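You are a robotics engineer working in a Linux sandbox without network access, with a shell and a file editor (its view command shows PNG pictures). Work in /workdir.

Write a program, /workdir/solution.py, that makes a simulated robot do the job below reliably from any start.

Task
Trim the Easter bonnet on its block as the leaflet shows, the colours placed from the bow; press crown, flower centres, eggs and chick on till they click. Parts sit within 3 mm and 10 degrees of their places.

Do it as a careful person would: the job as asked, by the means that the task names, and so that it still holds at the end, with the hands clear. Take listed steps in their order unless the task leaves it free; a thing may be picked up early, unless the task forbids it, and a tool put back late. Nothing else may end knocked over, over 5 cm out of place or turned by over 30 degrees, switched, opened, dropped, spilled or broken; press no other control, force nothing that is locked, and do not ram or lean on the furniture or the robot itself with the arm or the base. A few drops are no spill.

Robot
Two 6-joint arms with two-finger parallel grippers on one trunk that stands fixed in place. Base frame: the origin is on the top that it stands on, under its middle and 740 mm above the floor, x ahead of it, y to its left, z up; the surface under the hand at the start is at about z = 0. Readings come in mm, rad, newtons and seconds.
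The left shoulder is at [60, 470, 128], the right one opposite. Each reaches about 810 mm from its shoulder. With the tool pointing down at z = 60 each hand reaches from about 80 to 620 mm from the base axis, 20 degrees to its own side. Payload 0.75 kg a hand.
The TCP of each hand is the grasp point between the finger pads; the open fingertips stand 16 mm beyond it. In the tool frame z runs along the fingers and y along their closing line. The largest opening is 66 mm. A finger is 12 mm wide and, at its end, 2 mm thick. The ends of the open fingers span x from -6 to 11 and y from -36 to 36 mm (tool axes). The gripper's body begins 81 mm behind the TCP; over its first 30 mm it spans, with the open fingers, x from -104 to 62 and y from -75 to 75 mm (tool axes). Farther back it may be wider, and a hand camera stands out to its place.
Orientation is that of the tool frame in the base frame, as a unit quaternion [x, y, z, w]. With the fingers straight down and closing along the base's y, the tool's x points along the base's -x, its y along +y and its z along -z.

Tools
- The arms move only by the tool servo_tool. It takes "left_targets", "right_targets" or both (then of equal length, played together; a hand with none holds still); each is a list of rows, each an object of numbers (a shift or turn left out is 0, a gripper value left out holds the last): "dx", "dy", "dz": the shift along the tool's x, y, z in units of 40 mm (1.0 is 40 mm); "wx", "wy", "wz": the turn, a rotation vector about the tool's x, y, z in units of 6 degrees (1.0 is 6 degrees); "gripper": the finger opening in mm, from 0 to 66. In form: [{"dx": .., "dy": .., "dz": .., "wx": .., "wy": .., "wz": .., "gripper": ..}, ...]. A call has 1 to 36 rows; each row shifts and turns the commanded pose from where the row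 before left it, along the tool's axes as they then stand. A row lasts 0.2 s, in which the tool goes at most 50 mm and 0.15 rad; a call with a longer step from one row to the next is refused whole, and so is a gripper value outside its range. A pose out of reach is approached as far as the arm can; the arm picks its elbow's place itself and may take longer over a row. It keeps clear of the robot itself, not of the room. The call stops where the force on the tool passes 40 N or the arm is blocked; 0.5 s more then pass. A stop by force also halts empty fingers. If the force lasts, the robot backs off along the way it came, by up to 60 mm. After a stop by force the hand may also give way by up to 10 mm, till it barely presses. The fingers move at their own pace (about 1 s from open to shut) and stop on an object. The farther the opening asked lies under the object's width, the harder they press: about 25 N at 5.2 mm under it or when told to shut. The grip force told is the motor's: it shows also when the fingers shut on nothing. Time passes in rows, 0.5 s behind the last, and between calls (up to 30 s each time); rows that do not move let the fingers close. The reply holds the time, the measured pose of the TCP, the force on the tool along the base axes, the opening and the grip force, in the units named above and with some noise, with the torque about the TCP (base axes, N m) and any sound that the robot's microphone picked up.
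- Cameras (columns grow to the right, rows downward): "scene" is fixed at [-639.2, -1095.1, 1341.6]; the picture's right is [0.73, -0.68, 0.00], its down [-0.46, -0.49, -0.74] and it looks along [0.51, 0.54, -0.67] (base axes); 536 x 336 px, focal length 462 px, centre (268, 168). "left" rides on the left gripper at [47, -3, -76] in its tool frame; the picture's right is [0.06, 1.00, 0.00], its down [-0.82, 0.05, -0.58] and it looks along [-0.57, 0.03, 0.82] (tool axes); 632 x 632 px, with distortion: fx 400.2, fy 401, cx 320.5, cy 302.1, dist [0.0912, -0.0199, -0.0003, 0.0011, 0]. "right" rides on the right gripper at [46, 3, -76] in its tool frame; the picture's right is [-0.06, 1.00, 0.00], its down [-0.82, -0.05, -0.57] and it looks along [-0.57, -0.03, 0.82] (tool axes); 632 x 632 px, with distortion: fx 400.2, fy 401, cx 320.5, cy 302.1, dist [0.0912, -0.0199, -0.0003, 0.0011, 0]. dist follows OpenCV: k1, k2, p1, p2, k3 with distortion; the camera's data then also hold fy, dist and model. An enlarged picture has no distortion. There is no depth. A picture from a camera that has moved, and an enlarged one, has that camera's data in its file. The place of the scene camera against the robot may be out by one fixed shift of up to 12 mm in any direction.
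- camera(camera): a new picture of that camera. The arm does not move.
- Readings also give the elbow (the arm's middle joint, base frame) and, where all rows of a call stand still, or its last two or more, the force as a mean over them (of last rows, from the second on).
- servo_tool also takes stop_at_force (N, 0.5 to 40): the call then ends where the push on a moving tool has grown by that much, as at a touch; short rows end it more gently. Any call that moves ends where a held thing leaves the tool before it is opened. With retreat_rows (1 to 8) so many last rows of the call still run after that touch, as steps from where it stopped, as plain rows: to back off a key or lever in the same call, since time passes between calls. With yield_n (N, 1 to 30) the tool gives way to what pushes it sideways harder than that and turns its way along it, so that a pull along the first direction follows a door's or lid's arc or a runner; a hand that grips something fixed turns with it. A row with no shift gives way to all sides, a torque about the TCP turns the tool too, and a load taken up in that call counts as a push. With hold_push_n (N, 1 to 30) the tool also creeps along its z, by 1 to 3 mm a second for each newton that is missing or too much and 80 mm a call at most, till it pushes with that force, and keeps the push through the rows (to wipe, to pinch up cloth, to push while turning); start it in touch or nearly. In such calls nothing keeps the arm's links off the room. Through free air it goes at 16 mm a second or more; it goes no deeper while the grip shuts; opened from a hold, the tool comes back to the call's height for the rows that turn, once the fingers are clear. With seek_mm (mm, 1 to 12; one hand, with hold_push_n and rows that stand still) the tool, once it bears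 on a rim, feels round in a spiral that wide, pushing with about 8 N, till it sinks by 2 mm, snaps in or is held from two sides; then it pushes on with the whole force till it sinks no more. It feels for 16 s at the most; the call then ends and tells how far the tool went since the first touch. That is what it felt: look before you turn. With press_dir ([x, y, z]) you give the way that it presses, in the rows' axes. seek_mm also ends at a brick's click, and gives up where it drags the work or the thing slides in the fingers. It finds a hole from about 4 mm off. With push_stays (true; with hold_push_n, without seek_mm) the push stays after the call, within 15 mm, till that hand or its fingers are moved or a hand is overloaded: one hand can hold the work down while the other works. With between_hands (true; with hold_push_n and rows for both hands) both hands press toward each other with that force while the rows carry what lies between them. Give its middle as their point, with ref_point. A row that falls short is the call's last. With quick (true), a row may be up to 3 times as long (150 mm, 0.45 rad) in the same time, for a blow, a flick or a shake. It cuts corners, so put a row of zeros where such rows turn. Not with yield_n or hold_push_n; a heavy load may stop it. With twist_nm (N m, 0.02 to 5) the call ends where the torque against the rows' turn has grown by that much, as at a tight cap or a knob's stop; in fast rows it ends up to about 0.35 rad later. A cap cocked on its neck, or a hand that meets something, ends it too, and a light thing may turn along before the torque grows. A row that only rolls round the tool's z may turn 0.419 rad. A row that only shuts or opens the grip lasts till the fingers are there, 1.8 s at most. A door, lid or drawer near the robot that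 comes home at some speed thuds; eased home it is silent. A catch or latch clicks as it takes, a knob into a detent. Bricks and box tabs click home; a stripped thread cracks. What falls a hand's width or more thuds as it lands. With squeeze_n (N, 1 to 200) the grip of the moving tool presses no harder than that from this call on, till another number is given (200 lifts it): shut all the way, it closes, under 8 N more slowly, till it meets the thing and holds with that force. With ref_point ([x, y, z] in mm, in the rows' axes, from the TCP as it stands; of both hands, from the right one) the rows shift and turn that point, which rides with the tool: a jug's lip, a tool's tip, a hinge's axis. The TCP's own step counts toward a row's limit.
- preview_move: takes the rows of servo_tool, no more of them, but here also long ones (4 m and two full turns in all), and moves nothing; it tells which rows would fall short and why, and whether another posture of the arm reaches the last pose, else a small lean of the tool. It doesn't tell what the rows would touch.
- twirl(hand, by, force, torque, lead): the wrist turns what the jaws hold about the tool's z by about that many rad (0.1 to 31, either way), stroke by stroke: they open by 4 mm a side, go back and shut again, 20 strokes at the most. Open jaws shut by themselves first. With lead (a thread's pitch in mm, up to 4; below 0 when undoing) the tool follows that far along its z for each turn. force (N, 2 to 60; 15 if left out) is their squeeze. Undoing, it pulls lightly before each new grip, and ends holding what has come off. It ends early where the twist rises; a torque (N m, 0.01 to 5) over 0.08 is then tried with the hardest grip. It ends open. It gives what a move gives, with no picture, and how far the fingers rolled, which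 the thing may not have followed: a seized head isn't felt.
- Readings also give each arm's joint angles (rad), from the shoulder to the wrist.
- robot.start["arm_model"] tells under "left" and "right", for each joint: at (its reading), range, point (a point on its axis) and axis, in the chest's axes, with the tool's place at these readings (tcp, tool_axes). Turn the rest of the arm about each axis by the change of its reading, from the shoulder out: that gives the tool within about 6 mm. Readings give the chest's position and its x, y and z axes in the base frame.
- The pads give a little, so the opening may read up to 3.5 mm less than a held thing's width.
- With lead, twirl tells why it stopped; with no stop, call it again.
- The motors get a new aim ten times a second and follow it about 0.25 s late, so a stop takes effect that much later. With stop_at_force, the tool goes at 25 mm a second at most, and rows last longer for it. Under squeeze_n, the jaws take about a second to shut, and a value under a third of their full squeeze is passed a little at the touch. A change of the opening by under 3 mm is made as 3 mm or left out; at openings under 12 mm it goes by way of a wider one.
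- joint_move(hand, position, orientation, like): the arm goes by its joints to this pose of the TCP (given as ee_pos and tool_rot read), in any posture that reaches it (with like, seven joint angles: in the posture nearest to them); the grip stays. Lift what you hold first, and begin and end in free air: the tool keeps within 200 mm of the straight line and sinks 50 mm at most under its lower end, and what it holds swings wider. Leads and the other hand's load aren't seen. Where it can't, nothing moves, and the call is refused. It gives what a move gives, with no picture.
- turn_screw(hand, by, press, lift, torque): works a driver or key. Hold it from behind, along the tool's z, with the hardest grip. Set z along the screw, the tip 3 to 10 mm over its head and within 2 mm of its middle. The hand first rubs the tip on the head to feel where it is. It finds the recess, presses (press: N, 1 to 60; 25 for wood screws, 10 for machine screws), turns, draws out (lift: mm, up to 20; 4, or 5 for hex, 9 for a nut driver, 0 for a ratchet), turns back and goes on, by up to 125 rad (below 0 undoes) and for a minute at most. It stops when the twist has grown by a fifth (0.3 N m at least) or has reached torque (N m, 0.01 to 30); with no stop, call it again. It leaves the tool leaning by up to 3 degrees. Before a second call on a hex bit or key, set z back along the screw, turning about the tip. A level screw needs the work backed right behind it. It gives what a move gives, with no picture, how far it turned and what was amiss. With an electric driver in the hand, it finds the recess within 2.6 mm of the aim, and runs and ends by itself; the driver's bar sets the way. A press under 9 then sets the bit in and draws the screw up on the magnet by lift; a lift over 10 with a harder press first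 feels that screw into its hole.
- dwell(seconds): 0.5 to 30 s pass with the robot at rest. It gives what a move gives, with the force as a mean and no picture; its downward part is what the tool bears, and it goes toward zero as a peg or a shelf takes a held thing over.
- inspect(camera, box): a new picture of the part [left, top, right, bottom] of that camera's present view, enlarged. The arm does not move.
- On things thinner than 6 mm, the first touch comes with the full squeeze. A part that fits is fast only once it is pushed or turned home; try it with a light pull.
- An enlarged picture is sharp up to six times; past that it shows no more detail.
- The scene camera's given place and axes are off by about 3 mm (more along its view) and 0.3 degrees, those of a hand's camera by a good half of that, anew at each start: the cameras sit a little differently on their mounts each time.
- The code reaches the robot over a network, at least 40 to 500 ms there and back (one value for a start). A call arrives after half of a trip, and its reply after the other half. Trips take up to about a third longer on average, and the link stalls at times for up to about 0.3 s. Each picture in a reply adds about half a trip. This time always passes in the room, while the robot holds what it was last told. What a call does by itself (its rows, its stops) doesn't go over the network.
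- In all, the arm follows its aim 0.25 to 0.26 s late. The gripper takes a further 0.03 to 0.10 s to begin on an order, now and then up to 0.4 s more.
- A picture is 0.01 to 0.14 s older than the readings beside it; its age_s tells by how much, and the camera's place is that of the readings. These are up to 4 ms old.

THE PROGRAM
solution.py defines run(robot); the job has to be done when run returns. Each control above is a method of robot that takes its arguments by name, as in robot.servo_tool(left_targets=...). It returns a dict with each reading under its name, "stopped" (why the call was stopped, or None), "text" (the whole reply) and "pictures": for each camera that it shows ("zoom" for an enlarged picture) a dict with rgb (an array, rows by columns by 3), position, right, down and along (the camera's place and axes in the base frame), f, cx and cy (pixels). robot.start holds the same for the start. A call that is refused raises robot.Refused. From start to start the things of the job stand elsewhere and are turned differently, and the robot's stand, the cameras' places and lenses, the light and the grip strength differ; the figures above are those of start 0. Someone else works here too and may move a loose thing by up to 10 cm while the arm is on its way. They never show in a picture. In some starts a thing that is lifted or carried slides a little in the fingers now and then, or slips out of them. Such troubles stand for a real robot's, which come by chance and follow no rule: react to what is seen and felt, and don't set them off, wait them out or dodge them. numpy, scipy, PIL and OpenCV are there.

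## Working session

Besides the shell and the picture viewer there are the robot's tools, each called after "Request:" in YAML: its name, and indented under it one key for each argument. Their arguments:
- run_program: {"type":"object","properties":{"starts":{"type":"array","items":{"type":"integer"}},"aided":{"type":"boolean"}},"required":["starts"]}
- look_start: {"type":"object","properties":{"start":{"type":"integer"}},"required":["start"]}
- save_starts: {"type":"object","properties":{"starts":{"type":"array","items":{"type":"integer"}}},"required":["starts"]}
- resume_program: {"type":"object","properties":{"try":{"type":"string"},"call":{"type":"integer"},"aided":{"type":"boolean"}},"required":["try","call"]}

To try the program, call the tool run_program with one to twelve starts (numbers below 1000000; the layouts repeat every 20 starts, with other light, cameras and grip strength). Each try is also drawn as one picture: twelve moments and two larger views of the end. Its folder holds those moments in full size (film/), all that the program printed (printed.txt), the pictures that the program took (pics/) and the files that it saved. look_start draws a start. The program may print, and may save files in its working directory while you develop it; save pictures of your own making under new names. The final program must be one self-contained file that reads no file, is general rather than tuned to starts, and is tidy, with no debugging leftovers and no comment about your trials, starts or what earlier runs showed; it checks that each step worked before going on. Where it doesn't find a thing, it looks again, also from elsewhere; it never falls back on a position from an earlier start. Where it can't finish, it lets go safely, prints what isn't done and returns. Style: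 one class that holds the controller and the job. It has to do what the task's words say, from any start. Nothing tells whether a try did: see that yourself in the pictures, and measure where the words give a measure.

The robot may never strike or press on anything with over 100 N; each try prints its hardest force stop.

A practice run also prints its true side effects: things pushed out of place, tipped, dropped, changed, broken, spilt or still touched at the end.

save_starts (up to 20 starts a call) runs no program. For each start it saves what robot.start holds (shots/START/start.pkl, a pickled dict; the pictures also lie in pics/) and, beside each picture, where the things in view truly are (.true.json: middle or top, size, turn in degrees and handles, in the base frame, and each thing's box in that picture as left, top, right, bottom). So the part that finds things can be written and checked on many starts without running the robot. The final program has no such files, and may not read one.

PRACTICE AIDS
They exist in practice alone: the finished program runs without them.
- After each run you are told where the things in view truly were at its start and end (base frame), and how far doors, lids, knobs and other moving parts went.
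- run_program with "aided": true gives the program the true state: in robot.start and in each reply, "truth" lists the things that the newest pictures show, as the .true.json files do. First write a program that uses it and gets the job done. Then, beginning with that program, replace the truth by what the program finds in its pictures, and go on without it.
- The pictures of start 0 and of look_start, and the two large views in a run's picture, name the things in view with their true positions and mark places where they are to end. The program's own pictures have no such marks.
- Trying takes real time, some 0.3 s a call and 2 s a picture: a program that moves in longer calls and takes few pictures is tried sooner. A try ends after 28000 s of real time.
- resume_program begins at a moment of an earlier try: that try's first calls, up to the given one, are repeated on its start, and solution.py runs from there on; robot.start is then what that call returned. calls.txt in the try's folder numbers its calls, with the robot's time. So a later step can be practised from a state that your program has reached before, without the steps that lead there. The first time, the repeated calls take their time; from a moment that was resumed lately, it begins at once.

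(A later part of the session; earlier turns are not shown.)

```bash
cd /workdir; sed -n 331,640p src/50_job.py
```

```text
                  for hand in hands for height, roll in ((190, 0), (150, 1.2), (150, -1.2))]
        places += [(hand, lookout(hand, *place)) for hand in hands for place in LOOKOUTS]
        alike = [other for other in self.things if other is not thing and is_colour(LABEL[other.sort[1]], thing.sort[1])]
        bonnet = self.the("brim").frame[:3, 3] if self.the("brim").step else None
        views, sightings = [], []
        for hand, q in places:
            if q is not None:
                self.use(hand)
                self.travel(q, WIDEST)
                views.append(self.look())
                sightings += spot(self.without(views[-1], alike), [thing.sort], 0, True, bonnet)
                for found in gather(sightings, views, [other for other in alike if other.kind == thing.kind], True):
                    self.note("found", thing.sort, found.score, found.count, found.frame[:3, 3], tilt(found.frame) / DEG)
                    self.show(views[-1], (thing.kind, found.frame))
                    if found.count > 1:
                        thing.frame = found.frame
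                        return
        raise RuntimeError(f"the {thing.sort[1]} {thing.kind} is nowhere to be seen")

    def check_hold(self, view):
        """Find anew how the part sits in the fingers."""
        thing, local = self.held, SimpleNamespace(**{**vars(view), "frame": self.mounts[self.hand]})
        form, colour = SHAPES[thing.kind], thing.sort[1]
        if thing.kind in SOFT:
            form = squashed(form, thing.hold[1, :3], min(1, (self.opening[self.hand] + 1.7) / thing.width))

        def fitted(start, slack):
            return judge(local, thing.sort, fit([local], form, colour, start, slack, (12, 6, 4, 2.5, 2)), form)

        found = fitted(thing.hold, [2, 0.7, 1, 0.02, 0.08, 0.05])
        if found.quality < 0.8 * thing.hold_quality:
            pivot = pose(FINGERTIP - UP * 5)
            swung = pivot @ pose(rot=spin(1, np.arange(-70, 71, 10) * DEG)) @ inv(pivot) @ thing.hold
            starts = sorted((search(local, form, colour, [start], 10)[0] for start in swung), key=lambda result: -result[0])
            found = max(found, *(fitted(start, [4, 0.7, 4, 0.05, 0.15, 0.1]) for _, start in starts[:4]), key=lambda found: found.quality)
            self.note("searched")
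        self.note("hold", found.share, found.filled, gap(found.frame, thing.hold) * [1, 1, 1, 57, 57, 57], self.opening[self.hand])
        self.show(view, (form, view.tool @ found.frame))
        if self.opening[self.hand] < 0.4 * thing.width or found.filled < 0.5 or found.quality < 0.25:
            raise RuntimeError("the part has left the fingers")
        thing.hold, thing.hold_quality = found.frame, found.quality

    def check_bonnet(self, views):
        """Find the brim on the block anew, and with it all that sits on it. False if the pictures don't show it there."""
        brim, held = self.the("brim"), [self.held] if self.held else []
        on_top = [thing for thing in self.things if thing.step and thing is not brim]
        frame, slack = standing([*brim.frame[:2, 3], BLOCK_TOP], heading(brim.frame[:3, 0])), [5, 5, 1, 0.006, 0.006, 0.1]
        masked = [self.without(view, on_top + held) for view in views]
        rim = fit(masked, RIM, "straw", frame, slack, (16, 8, 4, 2))
        frame = standing([*rim.frame[:2, 3], BLOCK_TOP], heading(frame[:3, 0]) + brim_turn(masked, rim.frame))
        masked = [self.without(view, [thing for thing in on_top if thing.kind in ROLLING] + held) for view in views]
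        found = fit(masked, CROWNED if self.the("crown").step else SHAPES["brim"], "straw", frame, slack, (6, 3, 2, 2))
        self.note("bonnet", rim.share, rim.points, gap(found.frame, brim.frame) * [1, 1, 1, 57, 57, 57], found.frame[2, 3])
        self.show(views[-1], ("bonnet", found.frame), *([(self.held.kind, views[-1].tool @ self.held.hold)] if self.held else []))
        if rim.share > 0.4:
            brim.frame = found.frame
            for thing in on_top:
                thing.frame = self.seat(thing.step)
        return rim.share > 0.4

    def check_seat(self, thing):
        """Whether the part that was just let go is seen to sit in its place."""
        view = self.look()
        if not self.check_bonnet([view]) or thing.kind == "brim":
            return abs(self.the("brim").frame[2, 3] - BLOCK_TOP) < 3
        view = self.without(view, [self.the("crown")] * (thing.kind == "band"))
        found = fit([view], SHAPES[thing.kind], thing.sort[1], thing.frame, [3, 3, 2, 0.05, 0.05, 0.2], (12, 6, 4, 2.5, 2))
        off = gap(judge(view, thing.sort, found).frame, thing.frame)
        self.note("seat", thing.kind, found.share, found.filled, off * [1, 1, 1, 57, 57, 57])
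        self.show(view, (thing.kind, found.frame))
        return found.share > 0.4 and norm(off[:2]) < 3 and abs(off[2]) < 4 and norm(off[3:]) < 10 * DEG

    # ------------------------------------------------------------ planning

    def effort(self, hand, tools, widths, room):
        """What it costs the hand to work at these poses: near its limits, leaning or close to things. Infinite if it can't."""
        cost, able = np.full(len(tools), np.inf), np.flatnonzero(lean_of(tools) < MAX_LEAN)
        spare = np.minimum(*(leeway(self.solve(shifted(tools[able], UP * lift), hand)) for lift in (0, HOVER + 10)))
        for width in np.unique(widths[able]):
            mine = (spare > 0.04) & (widths[able] == width)
            if mine.any():
                chosen = tools[able[mine]]
                free = leeway_in(room, chosen, hand_balls(min(width + 8, WIDEST)))
                cost[able[mine]] = 0.4 / spare[mine] + 3 * lean_of(chosen) ** 2 + np.where(free > -2.5, 5 * np.exp(-free / 2), np.inf)
        return cost

    def takings(self, thing, frame):
        """For each hand, the grips on the part in that pose, its width in them and their cost; of a held part, its hold."""
        if thing is self.held and frame is thing.frame:
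            return {self.hand: ((frame @ inv(thing.hold))[None], np.array([thing.width]), np.zeros(1))}
        tools, widths = grips(thing.kind, frame)
        room = self.room(thing, *(other for other in self.things if rides(thing, other)))
        end_on = (np.abs((tools[:, :3, 2] - 0.47 * tools[:, :3, 0]) @ frame[:3, 2]) > 0.95) * (tilt(frame) > 1)
        return {hand: (tools, widths, self.effort(hand, tools, widths, room) + 2 * end_on + 0.3 * (hand != self.hand))
                for hand in HANDS}

    def best_move(self, thing, frame, goals, onward, room, seating=False):
        """The cheapest way to take the part from that pose and put it at one of the goals, each with its onward cost."""
        best = SimpleNamespace(cost=np.inf)
        for hand, (tools, widths, taking) in self.takings(thing, frame).items():
            able = np.flatnonzero(taking < best.cost)
            puts = goals[:, None] @ inv(frame) @ tools[able]
            cost = self.effort(hand, puts.reshape(-1, 4, 4), np.tile(widths[able], len(goals)), room).reshape(puts.shape[:2])
            cost += taking[able] + np.reshape(onward, (-1, 1))
            cost += 0.1 * np.arccos(np.clip(np.sum(puts[..., :3, 1] * tools[able, :3, 1], -1), -1, 1))
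            if seating:
                cost += np.where(lean_of(puts) < SEAT_LEAN + 0.1 * bool(self.held), 10 * lean_of(puts) ** 2, np.inf)
            if cost.size and cost.min() < best.cost:
                goal, k = np.unravel_index(cost.argmin(), cost.shape)
                best = SimpleNamespace(cost=cost.min(), hand=hand, tool=tools[able[k]], width=widths[able[k]], goal=goals[goal],
                                       seating=seating)
        return best

    def free_spots(self, thing, count=7):
        """Open places on the table, away from the bonnet but near to it and to the part."""
        spots = np.array([[x, y, 0.] for x in range(110, 480, 15) for y in range(-330, 560, 15)])
        room, block = self.room(thing), self.the("block").frame[:3, 3]
        free = np.minimum(clearance(room, spots[:, None]), norm(spots - block) - 105)
        score = np.minimum(free, 75) - 0.07 * (norm(spots - block) + norm(spots - thing.frame[:3, 3]))
        chosen = []
        for k in np.argsort(-score):
            if free[k] > SHAPES[thing.kind].radius + 12 and all(norm(spots[k] - spot) > 90 for spot in chosen):
                chosen.append(spots[k])
        return chosen[:count]

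    def seat_room(self, thing, step):
        return self.room(thing, *(other for other in self.things if other.step and other.step[1] == step[1]
                                  and other.kind in ("leaf", "large", "small", "nest")))

    def seat(self, step):
        """Where the step's part belongs."""
        brim = self.the("brim")
        return seat_of(step, brim.frame if brim.step else standing(self.the("block").frame[:3, 3] + UP * BLOCK_TOP, 0))

    def plan(self, thing, step):
        """The part's next move: to its seat if it is due, else upright onto the table, else to where it can be stood up."""
        direct, step = thing.sort == step[0], next(own for own in [step, *STEPS] if own[0] == thing.sort)
        seats, room, seat_room = variants(thing.kind, self.seat(step)), self.room(thing), self.seat_room(thing, step)
        best = self.best_move(thing, thing.frame, seats, 0, seat_room, True) if direct else SimpleNamespace(cost=np.inf)
        if best.cost < 12 or thing.kind == "brim":
            return best
        spots, yaws = self.free_spots(thing), np.arange(24) * np.pi / 12
        onward = [6 + self.best_move(thing, standing(spot, 0), seats, 0, seat_room, True).cost for spot in spots]
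        uprights = np.array([standing(spot, yaws) for spot in spots])
        moves = [best, self.best_move(thing, thing.frame, uprights.reshape(-1, 4, 4), np.repeat(onward, len(yaws)), room)]
        if min(move.cost for move in moves) > 30 and tilt(thing.frame) > 1:
            raised = shifted(thing.frame, -np.r_[middle(thing.kind, thing.frame)[:2], levels(thing.kind, thing.frame).min()])
            for k in np.argsort(onward)[:3]:
                goals = uprights[k, ::2] @ raised
                later = [6 + self.best_move(thing, goal, uprights[k], onward[k], room).cost for goal in goals]
                moves.append(self.best_move(thing, thing.frame, goals, later, room))
        self.note("plan", np.array([move.cost for move in moves]))
        return min(moves, key=lambda move: move.cost)

    # ------------------------------------------------------------ handling

    def pick(self, thing, move):
        """Look at the part from close by, take it and lift it. False if it wasn't as expected."""
        self.use(move.hand)
        planned, tool = thing.frame, move.tool
        top = np.max(posts_of(thing)[:, 3]) if thing.kind != "crown" else CROWN_TOP
        above = UP * (top + 6 - carry(tool, FINGERTIP[None])[0, 2])
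        self.travel(self.near(shifted(tool, UP * (110 if thing.kind == "brim" else HOVER))), min(move.width + 8, WIDEST))
        for stage in range(4):
            if not self.refit(self.look(), thing, stage == 0 and tilt(thing.frame) < 1):
                self.inspect(thing)
                return False
            aimed, tool = tool, min(grips(thing.kind, thing.frame)[0], key=lambda tool: norm(gap(tool, move.tool)[3:]))
            if norm(gap(tool, move.tool)[:3]) > 12 or thing.frame[:3, 2] @ planned[:3, 2] < 0.9:
                return False
            if stage and norm(gap(tool, aimed)[:2]) < 1:
                break
            self.settle(shifted(tool, above), tolerance=0.7)
        left = self.lower(tool)
        self.relax()
        if left > 3 or not self.refit(self.look(), thing, False):
            self.note("not down", left)
            self.rise(above[2] + 10)
            return False
        self.grip(SOFT.get(thing.kind))
        self.note("gripped", thing.kind, left, self.opening[self.hand], self.reply[self.hand + "_finger_force"], gap(self.tool(), tool)[:3])
        self.held, thing.hold, thing.step, thing.width = thing, inv(self.tool()) @ thing.frame, None, move.width
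        thing.hold[1, 3] -= middle(thing.kind, thing.hold)[1]
        thing.hold_quality = 0.7
        if not (0.6 if thing.kind in SOFT else 0.85) * move.width - 2 < self.opening[self.hand] < move.width + 4:
            self.let_go()
            return False
        self.rise(30)
        self.check_hold(self.look())
        return True

    def carry_to(self, frame):
        return frame @ inv(self.held.hold)

    def let_go(self, height=HOVER):
        """Open the fingers a little and draw them off upward."""
        self.relax()
        thing, self.held = self.held, None
        thing.frame = self.tool() @ thing.hold
        self.set_fingers(max(self.opening[self.hand], thing.width) + 7, 2)
        self.rise(height, 7)

    def put(self, goal):
        """Set the held part down on the table."""
        self.travel(self.near(self.carry_to(shifted(goal, UP * 25))))
        self.check_hold(self.look())
        self.glide(self.carry_to(shifted(goal, UP * 8)))
        self.note("put", self.lower(self.carry_to(goal), 1.), gap(self.tool() @ self.held.hold, goal) * [1, 1, 1, 57, 57, 57])
        self.let_go(35)

    def slip_on(self, step, goal):
        """Bring the held part over its pin or post and lower it to its seat. False if it doesn't get there."""
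        thing, (height, tip, _) = self.held, SEATS[self.held.kind]
        on_brim, clear = thing.kind != "brim", tip - height

        def seat(lift):
            return shifted(min(variants(thing.kind, self.seat(step)), key=lambda seat: norm(gap(seat, goal)[3:])), UP * lift)

        def over(lift):
            return self.carry_to(seat(lift))

        views = []
        for stage in range(2):
            if stage:
                self.travel(self.near(over(clear + 20)))
                self.glide(over(clear + 10))
            else:
                outlooks = np.array([self.near(self.sighting(over(clear + lift), seat(clear)[:3, 3]) if on_brim else over(clear + lift))
                                     for lift in range(23, 100, 8)])
                self.travel(outlooks[np.argmax(np.minimum(self.headroom(outlooks), 12))])
            views.append(self.look())
            self.check_hold(views[-1])
            if on_brim:
                self.check_bonnet(views)
        self.settle(over(clear + 4), thing.hold[:3, 3])
        self.lower(over(clear - 8))
        self.check_hold(self.look())
        off = gap(self.tool() @ thing.hold, seat(clear - 8))
        self.note("entered", off * [1, 1, 1, 57, 57, 57], self.reply[self.hand + "_force"])
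        if off[2] < 4 and norm(off[3:5]) < 0.15:
            left = self.lower(over(0), 1.5)
            self.note("lowered", left, gap(self.tool(), over(0)) * [1, 1, 1, 57, 57, 57], self.reply[self.hand + "_force"])
            if left < 4 + 3 * (thing.kind in CLICKING):
                return True
        self.rise(over(clear + 15)[2, 3] - self.tool()[2, 3], 5)
        return False

    def press(self):
        """Push the held part down, harder and harder, till it clicks."""
        start = self.tool()
        if not self.clicked:
            self.grip()
        for _ in range(12):
            if self.clicked or self.reply[self.hand + "_force"][2] > 32 or not self.sink(3, may_stop=True):
                break
            self.note("press", gap(self.tool(), start)[:3], self.reply[self.hand + "_force"])
        return self.clicked

    # ------------------------------------------------------------ the steps

    def fetch(self, step):
        """Pick up the step's part, or first what lies in it. False if that didn't work out."""
        loose = [thing for thing in self.things if thing.sort == step[0] and not thing.step]
        thing = min(loose, key=lambda thing: self.plan(thing, step).cost) if len(loose) > 1 else loose[0]
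        thing = next((other for other in self.things if rides(other, thing)), thing)
        if tilt(thing.frame) > 1:
            self.inspect(thing)
        move = self.plan(thing, step)
        self.note("move", step, thing.sort, move.cost, move.seating, lean_of(move.tool) / DEG, thing.frame[:3, 3])
        return self.pick(thing, move)

    def deliver(self, step):
        """Seat the held part, or put it down where it can be taken better."""
        thing, move = self.held, self.plan(self.held, step)
        self.clicked = False
        if not move.seating:
            self.put(move.goal)
        elif self.slip_on(step, move.goal):
            if thing.kind in CLICKING:
                self.press()
            self.let_go()
            thing.step = step
            self.note("seated", self.check_seat(thing), self.clicked)

    def recover(self):
        """After a mishap, draw the hand up; if its part is gone, find that again."""
        thing = self.held
        try:
            if thing:
                self.check_hold(self.look())
        except RuntimeError:
            self.held, thing.frame = None, standing(self.tool()[:3, 3] * [1, 1, 0], 0)
            self.set_fingers(thing.width + 7)
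        self.rise(30)
        if thing and not self.held:
            self.find(thing)

    def trim(self, step):
        """Put the step's part in its place."""
        for _ in range(10):
            if any(thing.step == step for thing in self.things):
                return
            try:
                if self.held or self.fetch(step):
                    self.deliver(step)
            except RuntimeError as mishap:
                self.note("MISHAP", mishap, self.held and self.held.sort, self.tool()[:3, 3])
                self.recover()
        raise RuntimeError("tries")
```

```bash
cd /workdir; for f in devjob.py mk.sh rs.sh exp/full.py exp/sv.py tmp/lay.py tmp/p2.py mont.py; do echo "--- $f"; cat $f; done; ls; ls runs | tail -30; du -sh runs; df -h /workdir | tail -1
```

```text
--- devjob.py
import pickle,os,time,glob,traceback
np.set_printoptions(precision=2,suppress=True,linewidth=200)
class Counter:
    def __init__(s,robot): s.robot=robot;s.n=0;s.start=robot.start;s.time=0;s.truth=None;s.odd=None
    def __getattr__(s,name):
        def call(**kw):
            r=getattr(s.robot,name)(**kw);s.n+=1;s.time=r.get('time_s',s.time)
            if r.get('truth'): s.truth=r['truth']
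            odd=[l for l in r['text'].split('\n') if l.strip() and 'joints allow' not in l and 'stops so far' not in l and not l.startswith(('left_','right_','time_s','chest','truth'))]
            if odd and name!='camera' and odd!=s.odd: print(f'  [{s.n}] TEXT',str(odd)[:300],[k for k in r if not k.startswith(('left','right','time_s','chest','truth','text','stopped','pictures'))])
            if name!='camera': s.odd=odd
            return r
        return call
def draw(view,fits,scale=1):
    im=cv2.resize(np.clip(view.rgb[:,:,::-1],0,255).astype(np.uint8),None,fx=scale,fy=scale,interpolation=cv2.INTER_CUBIC)
    for form,frame,*txt in fits:
        P=[outline(view,s,frame)[0] for s in form.solids.values()]+[r[0][facing(view,r,frame)] for r in form.creases]
        for u in project(view,carry(frame,np.vstack(P))): cv2.circle(im,tuple(int(v) for v in np.clip((u+.5)*scale,-999,9999)),0,(0,0,255),-1)
    return im
class Dev(Milliner):
    def __init__(s,robot,ck=None):
        c=Counter(robot)
        if ck:
            s.__dict__.update(pickle.load(open(ck,'rb')));s.robot=c;c.n=s.calls;s.clicked=False;s.field=distance_field(s.heights);s.read(robot.start if 'left_ee_pos' in robot.start else s.reply)
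        else: super().__init__(c)
    def note(s,*w):
        if w[0]=='route' and w[1]<w[2]+5: return
        print(f'[{s.robot.n} {s.robot.time:.0f}s {s.hand[0]}]',*[np.round(x,2) if isinstance(x,(float,np.ndarray)) else x for x in w])
    def save(s,tag=''):
        s.calls=s.robot.n;d={k:v for k,v in s.__dict__.items() if k not in('robot','field')};d['reply']={k:v for k,v in s.reply.items() if k!='pictures'}
        d['heights']=np.float32(s.heights)
        pickle.dump(d,open(f'ck_{s.calls}.pkl','wb'));s.note('checkpoint',tag)
    def look(s):
        p=s.picture();v=s.place_view(s.view_of(s.hand,p));v.n=s.robot.n
        pickle.dump(dict(pic={k:x for k,x in p.items() if k!='rgb'},png=cv2.imencode('.png',p['rgb'])[1],hand=s.hand,opening=dict(s.opening),things=s.things,held=s.held,truth=s.robot.truth),open(f'v_{v.n}.pkl','wb'))
        return v
    def show(s,view,*fits):
        cv2.imwrite(f'd_{view.n}.jpg',draw(view,[(SHAPES.get(k,CROWNED) if isinstance(k,str) else k,f) for k,f in fits]),[cv2.IMWRITE_JPEG_QUALITY,92])
--- mk.sh
#!/bin/bash
cd /workdir; cat src/*.py devjob.py $1 > solution.py; python -m py_compile solution.py
--- rs.sh
#!/bin/bash
# rs.sh RUNDIR CALL LAST
cd /workdir; sed "s#CK#$1/ck_$2.pkl#; s#LAST#$3#" exp/r.py > exp/x.py; ./mk.sh exp/x.py
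--- exp/full.py
def run(robot):
    t0=time.time();m=Dev(robot);m.start_up();m.survey();m.save('survey')
    for t in m.things: print('THING',t.sort,middle(t.kind,t.frame).round(1),round(tilt(t.frame)/DEG),round(t.score,2))
    failed=[]
    for step in STEPS:
        try:
            m.trim(step);m.save()
        except Exception as e:
            print('FAILED',step,traceback.format_exc()[-700:]);failed.append(step)
            if m.held:
                try: m.put(standing(m.free_spots(m.held)[0],0)@pose(rot=m.held.frame[:3,:3]))
                except Exception: break
            if len(failed)>3 or step[0][0] in('brim','crown'): break
    m.travel(lookout(m.hand,*HOME));m.show(m.look())
    print(' \n'*1500,'END',failed,round(time.time()-t0),'s real',round(time.process_time()),'s cpu')
--- exp/sv.py
class Dev2(Dev):
    def picture(s):
        p=Dev.picture(s)
        s.raw.append((s.hand,{k:x for k,x in p.items() if k!='rgb'},cv2.imencode('.png',p['rgb'])[1],s.robot.truth))
        return p
def run(robot):
    t0=time.time();m=Dev2(robot);m.raw=[];m.start_up();m.survey()
    pickle.dump(dict(raw=m.raw,start={k:v for k,v in robot.start.items()}),open('raw.pkl','wb'));del m.raw
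    m.save('survey')
    print('END',len(m.things),round(time.time()-t0),'s real',round(time.process_time()),'s cpu')
--- tmp/lay.py
import sys;sys.argv_=sys.argv;sys.argv=sys.argv[:1]
exec(open('/workdir/tmp/p1.py').read());sys.argv=sys.argv_
def rundir(s): return f'/workdir/runs/{"044" if s<8 else "043"}_start{s}'
def raw(s):
    r=pickle.load(open(rundir(s)+'/raw.pkl','rb'))
    return r
NAMES={'block':'block','brim':'brim','crown':'crown','hatband':'band','nest':'nest','leaf':'leaf','large':'large','small':'small','centre':'centre','chick':'chick','egg':'egg'}
def truth(s):
    out=[]
    r=raw(s)
    for tr in [r['start'].get('truth')]+[x[3] for x in r['raw']]:
        for t in tr or []:
            c=np.array(t.get('centre',t.get('top')))
            if not any(o['name']==t['name'] and norm(o['c']-c)<8 for o in out): out.append(dict(t,c=c))
    return out
def kind_of(name): return next((v for k,v in NAMES.items() if k in name.split()),None)
def mapimg(m,sc=2):
    h=m.heights
    im=cv2.applyColorMap(np.uint8(np.clip(h,0,100)*2.5),cv2.COLORMAP_BONE)
    im=cv2.resize(im,None,fx=sc,fy=sc,interpolation=cv2.INTER_NEAREST)
    px=lambda p:tuple(int(v) for v in ((np.array(p[:2])-CORNER)/CELL*sc+sc/2)[::-1])
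    for t in m.things:
        for x,y,r,top in posts_of(t): cv2.circle(im,px((x,y)),int(r/CELL*sc),(0,255,255) if t.kind in ROLLING else (0,200,0),1)
    cv2.circle(im,px(m.the('block').frame[:2,3]),int(95/CELL*sc),(0,0,255),1)
    return im[int((-80-CORNER[0])/CELL*sc):int((680-CORNER[0])/CELL*sc),int((-600-CORNER[1])/CELL*sc):int((850-CORNER[1])/CELL*sc)][::-1,::-1].copy()
if __name__=='__main__':
  for s in range(20):
    m=offline(rundir(s)+'/ck_54.pkl');T=truth(s)
    off=np.median([t['c']-middle(th.kind,th.frame) for t in T for th in m.things if th.kind==kind_of(t['name']) and norm(t['c']-middle(th.kind,th.frame))<30],0)
    print('start',s,len(m.things),'offset',off)
    for t in T:
        k=kind_of(t['name'])
        if not k: print('   other',t['name'],t['c'],t.get('size')) if s<0 else 0;continue
        d=[(norm(t['c']-off*[1,1,0]-middle(k,th.frame)),th) for th in m.things if th.kind==k]
        e,th=min(d,key=lambda x:x[0],default=(99,None))
        if e>4 or (t['c'][2]>13.5 and k in ROLLING) or (k=='centre' and t['c'][2]>9): print('   ',t['name'],t['c'],t.get('tilt'),'err %.1f'%e,th and middle(k,th.frame)+off*[1,1,0],th and round(tilt(th.frame)/DEG))
    cv2.imwrite(f'tmp/map{s}.png',mapimg(m))
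PAL={"table":(133,122,106),"white":(255,255,255),"blue":(255,120,0),"purple":(150,30,90),"lilac":(230,150,200),"pink":(170,130,255),"red":(30,0,220),"orange":(0,130,255),"brown":(40,60,110),"wood":(100,160,210),"straw":(120,220,230),"gold":(0,200,255),"green":(40,110,20),"lime":(40,220,100),"dark":(0,0,0)}
def lab(v): return np.array([PAL[k] for k in LABEL],np.uint8)[v.label]
def pics(s):
    return [(h,dict(p,rgb=cv2.imdecode(png,1))) for h,p,png,_ in raw(s)['raw']]
--- tmp/p2.py
__name__='x';exec(open('/workdir/tmp/lay.py').read())
Dev.note=lambda s,*w:None
for s in map(int,sys.argv[1:]):
    m=offline(rundir(s)+'/ck_54.pkl');out=[];n=0;t0=time.time()
    for sort,c in COUNT.items():
        if sum(t.sort==sort for t in m.things)<c: out.append(f'MISSING {sort}')
    for step in STEPS:
        for k in range(6):
            loose=[t for t in m.things if t.sort==step[0] and not t.step]
            if not loose: break
            th=min(loose,key=lambda t:m.plan(t,step).cost) if len(loose)>1 else loose[0]
            own=th
            th=next((o for o in m.things if rides(o,th)),th)
            mv=m.plan(th,step)
            if mv.cost==np.inf or k==5:
                tk={h:v[2].min() for h,v in m.takings(th,th.frame).items()}
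                out.append(f'INF {step[0]} via {th.sort} {middle(th.kind,th.frame).round()} tilt {tilt(th.frame)/DEG:.0f} {tk}')
                if th is not own: th.frame=standing(m.free_spots(th)[0],0);continue
                th.frame=m.seat(step);th.step=step;break
            n+=1;m.hand=mv.hand
            if mv.cost>24: out.append(f'high {th.sort} {mv.cost:.0f} {middle(th.kind,th.frame).round()}')
            th.frame=mv.goal
            if mv.seating: th.step=step;break
    print(s,'moves',n,'%.0fs'%(time.time()-t0),*out,sep='\n    ' if out else ' ',flush=True)
--- mont.py
import sys,cv2,numpy as np,glob
# usage: mont.py cols scale files...
cols=int(sys.argv[1]); sc=float(sys.argv[2]); fs=sys.argv[3:]
ims=[]
for f in fs:
    im=cv2.imread(f); im=cv2.resize(im,None,fx=sc,fy=sc,interpolation=cv2.INTER_CUBIC if sc>1 else cv2.INTER_AREA)
    cv2.putText(im,f.split('/')[-1][:-4],(4,16),0,0.5,(0,0,255),1,cv2.LINE_AA); ims.append(im)
H=max(i.shape[0] for i in ims);W=max(i.shape[1] for i in ims)
rows=(len(ims)+cols-1)//cols
M=np.zeros((rows*H,cols*W,3),np.uint8)
for k,i in enumerate(ims): M[k//cols*H:k//cols*H+i.shape[0],k%cols*W:k%cols*W+i.shape[1]]=i
cv2.imwrite('/workdir/tmp/m.png',M)
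__pycache__
dev.py
devjob.py
exp
mk.sh
mont.py
pics
rs.sh
runs
shots
solution.py
src
start0
tmp
035_start1
036_start1
037_start1
038_start1
039_start1
040_start1
041_start1
042_start0
042_start2
042_start3
043_start10
043_start11
043_start12
043_start13
043_start14
043_start15
043_start16
043_start17
043_start18
043_start19
043_start8
043_start9
044_start0
044_start1
044_start2
044_start3
044_start4
044_start5
044_start6
044_start7
2.7G	runs
/dev/vda        252G  4.6G   77G   6% /
```

View /workdir/start0/pics/000_scene.png

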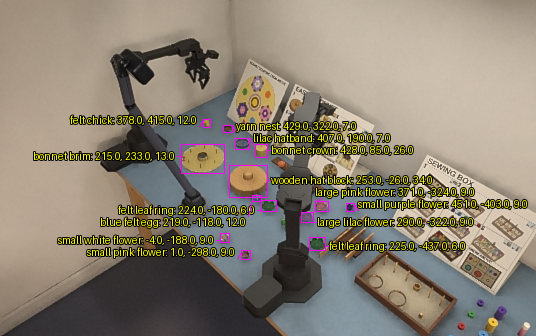

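```bash
cd /workdir; ls runs/042_start3 | head -20; ls runs/042_start3/film; grep -v '^ *$' runs/042_start3/printed.txt | cut -c1-170 | sed -n 1,130p; cat tmp/p1.py | head -20
```

```text
calls.txt
ck_119.pkl
ck_151.pkl
ck_184.pkl
ck_218.pkl
ck_272.pkl
ck_303.pkl
ck_360.pkl
ck_398.pkl
ck_432.pkl
ck_54.pkl
ck_548.pkl
ck_86.pkl
d_100.jpg
d_102.jpg
d_105.jpg
d_112.jpg
d_119.jpg
d_121.jpg
d_125.jpg
00_0s.png
01_58s.png
02_98s.png
03_200s.png
04_321s.png
05_450s.png
06_687s.png
07_900s.png
08_1119s.png
09_1393s.png
10_1633s.png
11_1936s.png
[54 136s r] checkpoint survey
THING ('brim', 'straw') [306.9 363.3  13.3] 0 2.58
THING ('leaf', 'green') [108.7  18.    6.4] 1 2.47
THING ('small', 'pink') [157.8 -65.4   8.8] 1 2.27
THING ('large', 'pink') [ 380.3 -105.6    8.8] 0 2.15
THING ('large', 'lilac') [ 354.6 -188.9    8.2] 1 2.15
THING ('crown', 'straw') [466.7 188.8  25.7] 0 2.14
THING ('block', 'wood') [330.7 141.   33.9] 0 2.14
THING ('leaf', 'green') [253.9 -20.    6.2] 0 2.12
THING ('egg', 'orange') [ 356.6 -260.6    9.8] 100 2.04
THING ('small', 'white') [420.5  -8.8   8.8] 1 2.04
THING ('egg', 'lime') [192.7 -13.5  10. ] 98 1.94
THING ('large', 'purple') [338.3 -26.1   8.2] 1 1.94
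THING ('nest', 'brown') [488.8 443.8   5.7] 1 1.9
THING ('leaf', 'green') [ 246.9 -229.5    5.8] 0 1.85
THING ('small', 'purple') [ 91.4 -83.4   8.1] 0 1.75
THING ('centre', 'gold') [492.3 349.5   6.9] 87 1.71
THING ('chick', 'gold') [427.7 556.4  11.1] 100 1.26
THING ('centre', 'gold') [ 484.6 -213.9    5.9] 83 1.1
THING ('band', 'lilac') [481.  276.2   6.4] 0 1.04
THING ('centre', 'gold') [439.3 260.7   7.5] 85 0.91
THING ('egg', 'blue') [ 281.3 -136.9   10.3] 101 0.76
[54 136s r] move (('brim', 'straw'), None) ('brim', 'straw') 2.04 True 0.16 [306.91 363.31   0.34]
[57 161s l] refit brim [0.92 0.92] [-0.18 -0.07  0.26  0.18  0.07  0.02] 0.83 0
[59 166s l] settled 0 [-0.39 -0.19 -1.03]
[60 166s l] refit brim [0.94 0.92] [ 0.39 -0.39  0.38  0.01 -0.08  0.18] 0.52 0
[63 170s l] refit brim [0.88 0.9 ] [ 3.51 -0.62 -0.77  0.03  0.81  0.13] 0.49 1
[64 171s l] gripped brim 0.11 46.8 33.3 [0.04 0.15 0.01]
[66 174s l] hold 0.89 0.99 [ 0.4   0.32 -0.3  -0.05 -0.01  0.03] 46.8
[68 178s l] searched
[68 178s l] hold 0.68 0.91 [ 0.12 -0.04 -0.61  0.81  0.92  0.08] 46.8
[71 182s l] hold 0.84 0.91 [-0.33  0.17  0.44 -0.64 -0.69  0.  ] 46.8
[77 194s l] settled 4 [-0.04  0.18 -0.72]
[79 196s l] hold 0.84 0.91 [ 0.22 -0.04  0.08 -0.03 -0.17  0.01] 46.8
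[79 196s l] entered [-0.36 -0.32 -0.37 -0.63 -0.85 -0.21] [-0.3, -0.8, 2.1]
[82 200s l] lowered 0.29 [ 1.28 -0.24  0.29 -0.96 -1.23 -0.23] [0.3, -1.0, 12.3]
[86 207s l] bonnet 0.97 94.0 [-2.72  0.98 -0.68  0.91  1.24 -0.64] 40.2
[86 207s l] seated True False
[86 207s l] checkpoint 
[86 207s l] move (('crown', 'straw'), None) ('crown', 'straw') 1.33 True 0.01 [466.67 188.79  -0.32]
[89 217s l] refit crown [0.97 0.96] [ 0.53 -0.1   0.07 -0.22  0.26 -1.25] 1.0 0
[92 223s l] settled 1 [-0.1   0.2  -1.92]
[93 223s l] refit crown [0.96 0.96] [ 0.35 -0.02  0.03 -0.01 -0.04  0.18] 1.0 0
[97 228s l] refit crown [0.94 0.94] [ 0.12 -0.03 -0.03  0.02  0.12  0.18] 0.92 0
[98 230s l] gripped crown -1.0 53.4 32.8 [ 0.   -0.02 -1.02]
[100 232s l] hold 0.98 0.98 [1.04 0.11 0.09 0.03 0.04 0.24] 53.4
[102 237s l] hold 0.97 0.97 [-0.05  0.03  0.19 -0.    0.03 -0.  ] 53.4
[102 237s l] bonnet 0.93 66.0 [ 0.97 -0.04  0.22 -0.08  0.09  0.07] 40.42
[105 240s l] hold 0.94 0.98 [ 0.02 -0.   -0.02 -0.01  0.01 -0.05] 53.4
[105 240s l] bonnet 0.94 143.0 [ 0.18 -0.14  0.04  0.24 -0.01 -0.04] 40.46
[110 250s l] settled 3 [-0.17 -0.03 -0.32]
[112 252s l] hold 0.92 0.98 [-0.02  0.    0.01 -0.01 -0.02  0.09] 53.4
[112 252s l] entered [-0.11 -0.04 -0.01 -0.81 -0.77 -0.27] [0.0, -0.3, 1.9]
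  [114] TEXT ['heard: snap'] ['heard']
[115 256s l] lowered -0.03 [ 0.2   0.48 -0.03 -0.93 -0.88 -0.27] [-0.1, 1.3, 13.6]
[119 262s l] bonnet 0.94 94.0 [-0.51 -0.01 -0.12 -0.08  0.04  0.1 ] 40.34
[119 262s l] seat crown 0.49 0.99 [-1.01 -0.64  1.04 -1.27  1.97  0.59]
[119 262s l] seated True True
[119 262s l] checkpoint 
[119 262s l] move (('band', 'lilac'), None) ('band', 'lilac') 2.91 True 0.02 [481.   276.17  -0.15]
[121 266s l] refit band [0.78 0.82] [ 0.59 -0.32 -0.74  0.01  1.    0.11] 1.0 1
[124 272s l] settled 1 [-0.2   0.01 -1.73]
[125 272s l] refit band [0.83 0.83] [ 0.01  0.04 -0.09 -0.14 -0.05  0.93] 1.0 1
[129 276s l] refit band [0.75 0.75] [ 0.57 -0.01  0.13 -0.14 -0.16  0.93] 0.94 0
[130 278s l] gripped band 1.08 60.4 32.7 [ 0.37 -0.26  1.36]
[132 280s l] hold 0.68 0.89 [ 0.32 -0.03 -0.3   0.09  0.17 -0.74] 60.4
[134 286s l] searched
[134 286s l] hold 0.61 0.68 [-0.02  0.01  0.08 -0.12 -0.08 -0.08] 60.4
[134 286s l] bonnet 0.94 90.0 [-0.09 -0.1  -0.22 -0.09 -0.    0.05] 40.12
[137 290s l] hold 0.59 0.65 [ 0.   -0.    0.01 -0.    0.03 -0.16] 60.4
[137 290s l] bonnet 0.97 174.0 [ 0.02  0.05  0.13  0.01 -0.06 -0.02] 40.25
[142 301s l] settled 3 [ 0.12 -0.36  0.23]
[145 303s l] hold 0.56 0.57 [-0.02 -0.    0.01  0.02 -0.02 -0.6 ] 60.4
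[145 303s l] entered [ 0.36 -0.09  0.79 -0.89 -0.57  0.49] [1.2, -0.7, 3.9]
[147 307s l] lowered 0.28 [ 0.62 -0.42  0.28 -1.03 -0.65  0.44] [-0.6, 0.0, 12.5]
[151 313s l] bonnet 0.96 86.0 [ 0.29 -0.12 -0.13  0.08  0.01  0.05] 40.11
[151 313s l] seat band 0.91 0.72 [-0.82 -1.16 -0.07 -2.72  2.57 -0.04]
[151 313s l] seated True False
[151 313s l] checkpoint 
[151 313s l] move (('leaf', 'green'), 80) ('leaf', 'green') 1.96 True 0.15 [108.8   18.04   0.41]
[154 326s l] refit leaf [0.91 0.91] [-0.62 -0.55  0.55 -0.06  0.31 -0.24] 1.0 0
[157 332s l] settled 1 [-0.24  0.23 -0.95]
[158 332s l] refit leaf [0.88 0.88] [-0.1  -0.13  0.39  0.02  0.01  0.05] 1.0 0
[161 335s l] refit leaf [0.84 0.84] [ 0.01 -0.11 -0.12 -0.03  0.02 -0.03] 1.0 0
[162 338s l] gripped leaf 0.09 53.8 0.7 [ 0.48  0.21 -0.18]
[164 340s l] hold 0.72 0.98 [-1.17  0.02  1.5   0.21 -2.29  0.86] 53.8
[166 345s l] hold 0.59 0.97 [ 0.19  0.98 -0.64 -1.23  0.9   0.35] 53.2
[166 345s l] bonnet 0.97 126.0 [-1.57 -0.6  -0.03 -0.   -0.07 -0.03] 40.09
[169 348s l] hold 0.8 0.97 [ 0.31  0.26 -1.   -2.22  0.8  -0.45] 53.2
[169 348s l] bonnet 0.98 291.0 [-0.04 -0.01  0.23  0.13 -0.17  0.01] 40.32
[175 361s l] settled 4 [-0.08 -0.03 -0.85]
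[178 364s l] hold 0.89 0.98 [-0.07  0.06 -0.12 -1.08 -0.43  0.06] 53.2
[178 364s l] entered [ 0.42 -0.36 -0.31  0.19 -0.08 -0.08] [0.4, -0.9, 2.5]
[180 367s l] lowered 1.54 [ 0.56 -1.17  1.54 -0.14 -0.2  -0.27] [-1.1, 0.7, 15.0]
[184 373s l] bonnet 0.98 161.0 [ 0.36  0.03 -0.03 -0.08  0.11 -2.13] 40.28
[184 373s l] seat leaf 0.93 0.98 [-0.37  0.09  1.22 -0.01  0.09  0.58]
[184 373s l] seated True False
[184 373s l] checkpoint 
[184 373s l] plan [ inf 10.2]
[184 373s l] move (('leaf', 'green'), 200) ('leaf', 'green') 2.29 True 0.39 [253.9  -20.     0.18]
[187 388s l] refit leaf [0.92 0.93] [ 0.56  0.38  0.85  0.32  0.45 -0.03] 1.0 0
[191 396s l] settled 2 [-0.22 -0.71  0.63]
[192 396s l] refit leaf [0.91 0.9 ] [ 0.31 -0.14  0.18 -0.03  0.11 -0.09] 1.0 0
[196 400s l] refit leaf [0.85 0.86] [-0.14 -0.4   0.02 -0.07 -0.06  0.05] 0.99 0
[199 407s l] gripped leaf 0.54 51.6 1.8 [ 0.65  0.17 -0.6 ]
[201 410s l] hold 0.76 0.99 [ 0.85 -0.99  0.03  1.81 -0.24  0.07] 51.4
[203 415s l] hold 0.86 0.96 [ 0.17 -0.11  0.08  1.25  0.48 -0.08] 50.4
[203 415s l] bonnet 0.92 46.0 [ 1.29  0.73 -0.02 -0.16  0.2  -0.01] 40.26
[206 419s l] hold 0.86 0.97 [-0.21  0.02  0.45  0.15 -0.6   0.03] 50.4
[206 419s l] bonnet 0.96 112.0 [-0.03  0.18  0.4   0.07 -0.01  0.  ] 40.67
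[209 424s l] settled 1 [ 0.27  0.06 -0.79]
[212 427s l] hold 0.86 0.98 [ 0.42 -0.02 -0.44 -0.04  1.75  0.1 ] 50.4
[212 427s l] entered [ 0.68 -0.17 -0.04  0.2  -2.01 -0.  ] [0.4, -0.4, 3.1]
[214 430s l] lowered 1.26 [-0.22 -0.52  1.26  0.11 -2.14 -0.09] [-0.6, 0.8, 10.8]
[218 436s l] bonnet 0.97 93.0 [-0.16 -0.32 -0.04  0.05 -0.04  1.86] 40.62
[218 436s l] seat leaf 0.93 0.98 [-0.49 -0.03  0.93 -0.06  0.17  0.2 ]
[218 436s l] seated True False
[218 436s l] checkpoint 
[218 436s l] plan [  inf 10.13]
[218 436s l] move (('leaf', 'green'), 320) ('leaf', 'green') 10.13 False 12.0 [ 246.91 -229.55   -0.24]
[222 450s r] refit leaf [0.95 0.95] [-0.26 -0.52  0.19  0.2  -0.21  0.04] 1.0 0
[225 456s r] settled 1 [-0.73 -0.03 -0.25]
[226 456s r] refit leaf [0.96 0.96] [-0.07  0.19  0.05  0.03  0.15 -0.  ] 1.0 0
[229 460s r] refit leaf [0.93 0.93] [-0.13 -0.35 -0.04 -0.11  0.07 -0.03] 1.0 0
[232 466s r] gripped leaf -0.59 52.0 0.8 [ 0.34 -1.21 -0.72]
[234 468s r] hold 0.66 0.98 [-0.97 -0.04  1.72 -0.35 -4.07 -0.12] 52.0
[234 468s r] plan [ inf 9.31]
[236 475s r] hold 0.69 0.98 [-0.01  0.   -0.13 -0.03  0.26  0.01] 52.0
[238 478s r] put 8.22 [ 1.92  3.53  8.31  1.08 -0.44 -0.15]
[241 483s r] move (('leaf', 'green'), 320) ('leaf', 'green') 2.09 True 1.35 [156.99  79.13   8.05]
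import glob,sys
for _f in sorted(glob.glob('/workdir/src/*.py'))+['/workdir/devjob.py']: exec(compile(open(_f).read(),_f,'exec'))
def offline(ck):
    m=Dev.__new__(Dev);m.__dict__.update(pickle.load(open(ck,'rb')));m.robot=SimpleNamespace(n=0,time=0);m.field=distance_field(m.heights);return m
if __name__=='__main__' and len(sys.argv)>1:
  for ck in sys.argv[1:]:
    m=offline(ck)
    for step in STEPS:
        th=[t for t in m.things if t.sort==step[0] and not t.step][0];t0=time.time();mv=m.plan(th,step)
        print(step,'%.1f'%mv.cost,*( [mv.hand,mv.seating,mv.goal[:3,3],round(lean_of(mv.tool)/DEG),round(tilt(mv.goal)/DEG)] if mv.cost<1e9 else []),'%.1fs'%(time.time()-t0))
        th.frame=m.seat(step);th.step=step
```

```bash
cd /workdir; grep -v '^ *$' runs/042_start3/printed.txt | cut -c1-150 | grep -v 'refit\|settled\|bonnet\|checkpoint\| hold \|searched' | sed -n 52,230p
```

```text
[218 436s l] seated True False
[218 436s l] plan [  inf 10.13]
[218 436s l] move (('leaf', 'green'), 320) ('leaf', 'green') 10.13 False 12.0 [ 246.91 -229.55   -0.24]
[232 466s r] gripped leaf -0.59 52.0 0.8 [ 0.34 -1.21 -0.72]
[234 468s r] plan [ inf 9.31]
[238 478s r] put 8.22 [ 1.92  3.53  8.31  1.08 -0.44 -0.15]
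[241 483s r] move (('leaf', 'green'), 320) ('leaf', 'green') 2.09 True 1.35 [156.99  79.13   8.05]
[254 513s l] gripped leaf 0.19 54.0 2.6 [ 0.43 -0.25  0.02]
[267 534s l] entered [ 0.15 -0.19 -0.47  0.04 -0.34 -0.32] [-0.3, -0.1, 1.9]
[268 536s l] lowered -0.99 [-0.47  0.39 -0.99  0.01 -0.31 -0.42] [0.6, 0.1, 2.9]
[272 542s l] seat leaf 0.94 0.98 [-0.37  0.27  1.32  0.03 -0.25 -0.27]
[272 542s l] seated True False
[272 542s l] move (('large', 'pink'), 80) ('large', 'pink') 4.36 True 23.0 [ 380.31 -105.51    0.3 ]
[283 566s r] gripped large 0.65 49.6 33.1 [1.3  0.61 0.75]
[287 574s r] route 62 23
[297 587s r] entered [ 0.33 -0.01  0.49  0.75 -0.95 -0.5 ] [1.2, 1.8, 2.3]
[299 590s r] lowered 0.72 [ 0.13  0.32  0.72  0.87 -1.15 -0.62] [0.3, 0.5, 9.4]
[303 596s r] seat large 0.97 0.96 [ 0.03 -0.05  2.51 -0.01  0.03 -0.11]
[303 596s r] seated True False
[303 596s r] plan [inf 9.2]
[303 596s r] move (('large', 'lilac'), 200) ('large', 'lilac') 9.2 False 12.01 [ 354.56 -188.87   -0.25]
[315 620s r] gripped large 0.33 49.6 32.6 [-0.79 -1.2  -0.01]
[317 622s r] plan [ inf 8.53]
[321 631s r] put 4.93 [ 2.36  2.36  4.96  0.54 -0.5  -0.26]
[324 636s r] move (('large', 'lilac'), 200) ('large', 'lilac') 1.51 True 0.49 [158.87  77.28   4.75]
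[340 675s l] gripped large -0.59 49.6 33.1 [-0.32 -0.58 -0.65]
[354 697s l] entered [ 0.35 -0.01 -1.09 -0.63 -0.97 -0.12] [0.2, -0.1, 1.5]
[356 700s l] lowered 0.68 [ 0.16 -0.36  0.68 -0.85 -1.21 -0.08] [0.6, 0.2, 10.9]
[360 706s l] seat large 0.96 0.97 [-0.47 -0.41  2.81 -0.07 -0.02 -0.03]
[360 706s l] seated True False
[360 706s l] move (('large', 'purple'), 320) ('large', 'purple') 2.33 True 0.03 [338.25 -26.02  -0.29]
[375 728s l] gripped large -0.23 48.6 32.7 [ 0.09  0.46 -1.5 ]
[391 763s l] entered [ 0.3  -0.65  1.   -0.57 -0.67 -0.11] [0.2, -0.3, 2.9]
[394 767s l] lowered 1.06 [ 0.89 -1.12  1.06 -1.29 -1.09 -0.21] [-3.3, 3.0, 19.0]
[398 773s l] seat large 0.91 0.9 [ 0.14 -0.53  2.73 -0.34 -0.19 -0.17]
[398 773s l] seated True False
[398 773s l] move (('small', 'purple'), 80) ('small', 'purple') 1.77 True 0.03 [ 91.41 -83.35  -0.37]
[413 797s l] gripped small -0.39 31.2 32.7 [ 0.16 -1.17 -3.19]
[415 800s l] route 363 354
[426 819s l] entered [-0.14  0.04  0.04 -0.65 -0.5  -0.24] [0.1, -0.2, 2.5]
[428 822s l] lowered 3.41 [ 0.57 -0.58  3.41 -1.15 -0.8  -0.3 ] [-1.6, 3.4, 12.8]
[432 832s l] seat small 0.06 0.26 [ 0.03 -1.32 -0.62  0.39  0.01  3.58]
[432 832s l] seated False False
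[432 832s l] move (('small', 'white'), 200) ('small', 'white') 2.73 True 12.06 [420.45  -9.02   0.31]
[438 844s l] found ('small', 'white') 0.33 1 [538.79  41.17  23.15] 92.07
[440 852s l] found ('small', 'white') 0.33 1 [538.79  41.17  23.15] 92.07
[443 863s l] found ('small', 'white') 0.5 3 [ 536.43 -171.18    9.7 ] 49.24
[443 863s l] plan [inf inf]
FAILED (('small', 'white'), 200) Traceback (most recent call last):
  File "solution.py", line 1620, in run
    m.trim(step);m.save()
    ~~~~~~^^^^^^
  File "solution.py", line 1570, in trim
    if self.held or self.fetch(step):
                    ~~~~~~~~~~^^^^^^
  File "solution.py", line 1535, in fetch
    self.note("move", step, thing.sort, move.cost, move.seating, lean_of(move.tool) / DEG, thing.frame[:3, 3])
                                                   ^^^^^^^^^^^^
AttributeError: 'types.SimpleNamespace' object has no attribute 'seating'
[443 863s l] move (('small', 'pink'), 320) ('small', 'pink') 1.62 True 0.28 [157.73 -65.38   0.28]
[448 885s r] move (('small', 'pink'), 320) ('small', 'pink') 1.93 True 0.27 [157.85 -65.94   0.48]
[454 914s r] move (('small', 'pink'), 320) ('small', 'pink') 1.92 True 0.24 [157.89 -65.8    0.2 ]
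[460 943s r] move (('small', 'pink'), 320) ('small', 'pink') 1.92 True 0.23 [157.84 -65.68   0.23]
[466 972s r] move (('small', 'pink'), 320) ('small', 'pink') 1.92 True 0.17 [157.95 -65.8    0.  ]
[472 1002s r] move (('small', 'pink'), 320) ('small', 'pink') 1.92 True 0.24 [157.99 -65.54   0.36]
[478 1031s r] move (('small', 'pink'), 320) ('small', 'pink') 1.93 True 0.39 [157.93 -65.3    0.11]
[484 1060s r] move (('small', 'pink'), 320) ('small', 'pink') 1.92 True 0.11 [157.92 -65.98   0.24]
[490 1089s r] move (('small', 'pink'), 320) ('small', 'pink') 1.92 True 0.09 [157.84 -65.82   0.26]
[496 1119s r] move (('small', 'pink'), 320) ('small', 'pink') 1.92 True 0.12 [157.99 -65.85   0.18]
FAILED (('small', 'pink'), 320) Traceback (most recent call last):
  File "solution.py", line 1620, in run
    m.trim(step);m.save()
    ~~~~~~^^^^^^
  File "solution.py", line 1575, in trim
    raise RuntimeError("tries")
RuntimeError: tries
[502 1148s r] plan [  inf   inf 20.32 20.75 20.88]
[502 1148s r] plan [  inf 12.83]
[502 1148s r] plan [  inf 15.85]
[504 1165s r] move (('centre', 'gold'), 80) ('centre', 'gold') 11.25 True 56.0 [ 495.23 -216.66    4.35]
[525 1205s r] gripped centre 0.0 14.6 33.1 [ 1.12 -2.97  1.33]
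[541 1234s r] entered [ 0.9  -0.17 -0.62 -2.01 -3.24  0.08] [-0.5, -1.9, 1.4]
[542 1236s r] lowered 6.81 [ 0.35  2.04  6.81 -1.37 -3.11 -0.12] [1.1, -0.1, 12.1]
  [544] TEXT ['heard: snap'] ['heard']
[544 1238s r] press [-0.56  0.02 -0.67] [-1.0, -5.3, 13.4]
[548 1244s r] seat centre 0.76 1.0 [ 0.42 -0.57  2.59 -0.99 -0.96  2.76]
[548 1244s r] seated True True
[548 1244s r] plan [  inf   inf 20.33 20.77 20.93]
[548 1244s r] plan [  inf 15.96]
[566 1308s r] found ('centre', 'gold') 0.56 3 [433.73 270.92   6.8 ] 84.25
[566 1308s r] plan [  inf 15.77]
[566 1308s r] move (('centre', 'gold'), 200) ('centre', 'gold') 15.77 False 34.0 [433.73 270.92   6.8 ]
[587 1377s r] found ('centre', 'gold') 0.58 3 [433.53 270.7    7.02] 84.0
[587 1377s r] plan [  inf   inf 20.33 20.77 20.93]
[587 1377s r] plan [  inf 15.58]
[616 1469s l] route 1034 725
[641 1535s r] found ('centre', 'gold') 0.65 4 [430.21 265.97  14.01] 120.26
[641 1535s r] plan [inf inf inf inf inf]
FAILED (('centre', 'gold'), 200) Traceback (most recent call last):
  File "solution.py", line 1620, in run
    m.trim(step);m.save()
    ~~~~~~^^^^^^
  File "solution.py", line 1570, in trim
    if self.held or self.fetch(step):
                    ~~~~~~~~~~^^^^^^
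  File "solution.py", line 1535, in fetch
    self.note("move", step, thing.sort, move.cost, move.seating, lean_of(move.tool) / DEG, thing.frame[:3, 3])
                                                   ^^^^^^^^^^^^
AttributeError: 'types.SimpleNamespace' object has no attribute 'seating'
[641 1535s r] plan [  inf   inf 20.26 20.65 20.81]
[641 1535s r] plan [inf inf inf inf inf]
[663 1604s l] route 1036 726
[690 1676s r] route 661 597
[707 1727s r] MISHAP the gold centre is nowhere to be seen None [ 416.04 -177.26  261.58]
[708 1730s r] plan [  inf   inf 20.26 20.65 20.81]
[708 1730s r] plan [inf inf inf inf inf]
[711 1746s l] plan [  inf 13.46]
[711 1746s l] move (('centre', 'gold'), 320) ('centre', 'gold') 13.46 False 34.0 [502.6  355.89   8.97]
[717 1771s l] plan [  inf   inf 19.51 19.91 20.12]
[717 1771s l] plan [inf inf inf inf inf]
[732 1823s l] found ('centre', 'gold') 0.44 3 [501.84 356.93   9.21] 100.05
[732 1823s l] plan [  inf 18.45]
[732 1823s l] move (('centre', 'gold'), 320) ('centre', 'gold') 18.45 False 56.0 [501.84 356.93   9.21]
  [741] TEXT ['stopped in row 9 (left hand): the force on the tool passed its limit at 40 N (the readings are from after the stop); the commanded pose
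[741 1850s l] MISHAP stopped in row 9 (left hand): the force on the tool passed its limit at 40 N (the readings are from after the stop); the commande
[742 1852s l] plan [  inf 15.86]
[742 1852s l] plan [inf inf inf inf inf]
[744 1867s l] plan [  inf   inf 19.6  19.98 19.92]
[744 1867s l] move (('centre', 'gold'), 320) ('centre', 'gold') 19.6 False 0.0 [482.02 366.16   7.25]
[748 1881s l] plan [ inf 18.9]
[748 1881s l] plan [inf inf inf inf inf]
[750 1891s l] plan [  inf 13.54]
[750 1891s l] move (('centre', 'gold'), 320) ('centre', 'gold') 13.54 False 41.0 [492.45 343.73   6.91]
[756 1915s l] plan [  inf   inf 20.12 20.42 20.33]
[756 1915s l] plan [inf inf inf inf inf]
[758 1927s l] plan [inf inf inf inf inf]
FAILED (('centre', 'gold'), 320) Traceback (most recent call last):
  File "solution.py", line 1620, in run
    m.trim(step);m.save()
    ~~~~~~^^^^^^
  File "solution.py", line 1570, in trim
    if self.held or self.fetch(step):
                    ~~~~~~~~~~^^^^^^
  File "solution.py", line 1535, in fetch
    self.note("move", step, thing.sort, move.cost, move.seating, lean_of(move.tool) / DEG, thing.frame[:3, 3])
                                                   ^^^^^^^^^^^^
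AttributeError: 'types.SimpleNamespace' object has no attribute 'seating'
 END [(('small', 'white'), 200), (('small', 'pink'), 320), (('centre', 'gold'), 200), (('centre', 'gold'), 320)] 2476 s real 198 s cpu
```

```bash
cd /workdir; ls runs/042_start3/*.png runs/042_start3/*.txt; python mont.py 2 1 runs/042_start3/film/11_1936s.png runs/042_start2/film/11*.png
```

```text
runs/042_start3/calls.txt
runs/042_start3/film.png
runs/042_start3/printed.txt
```

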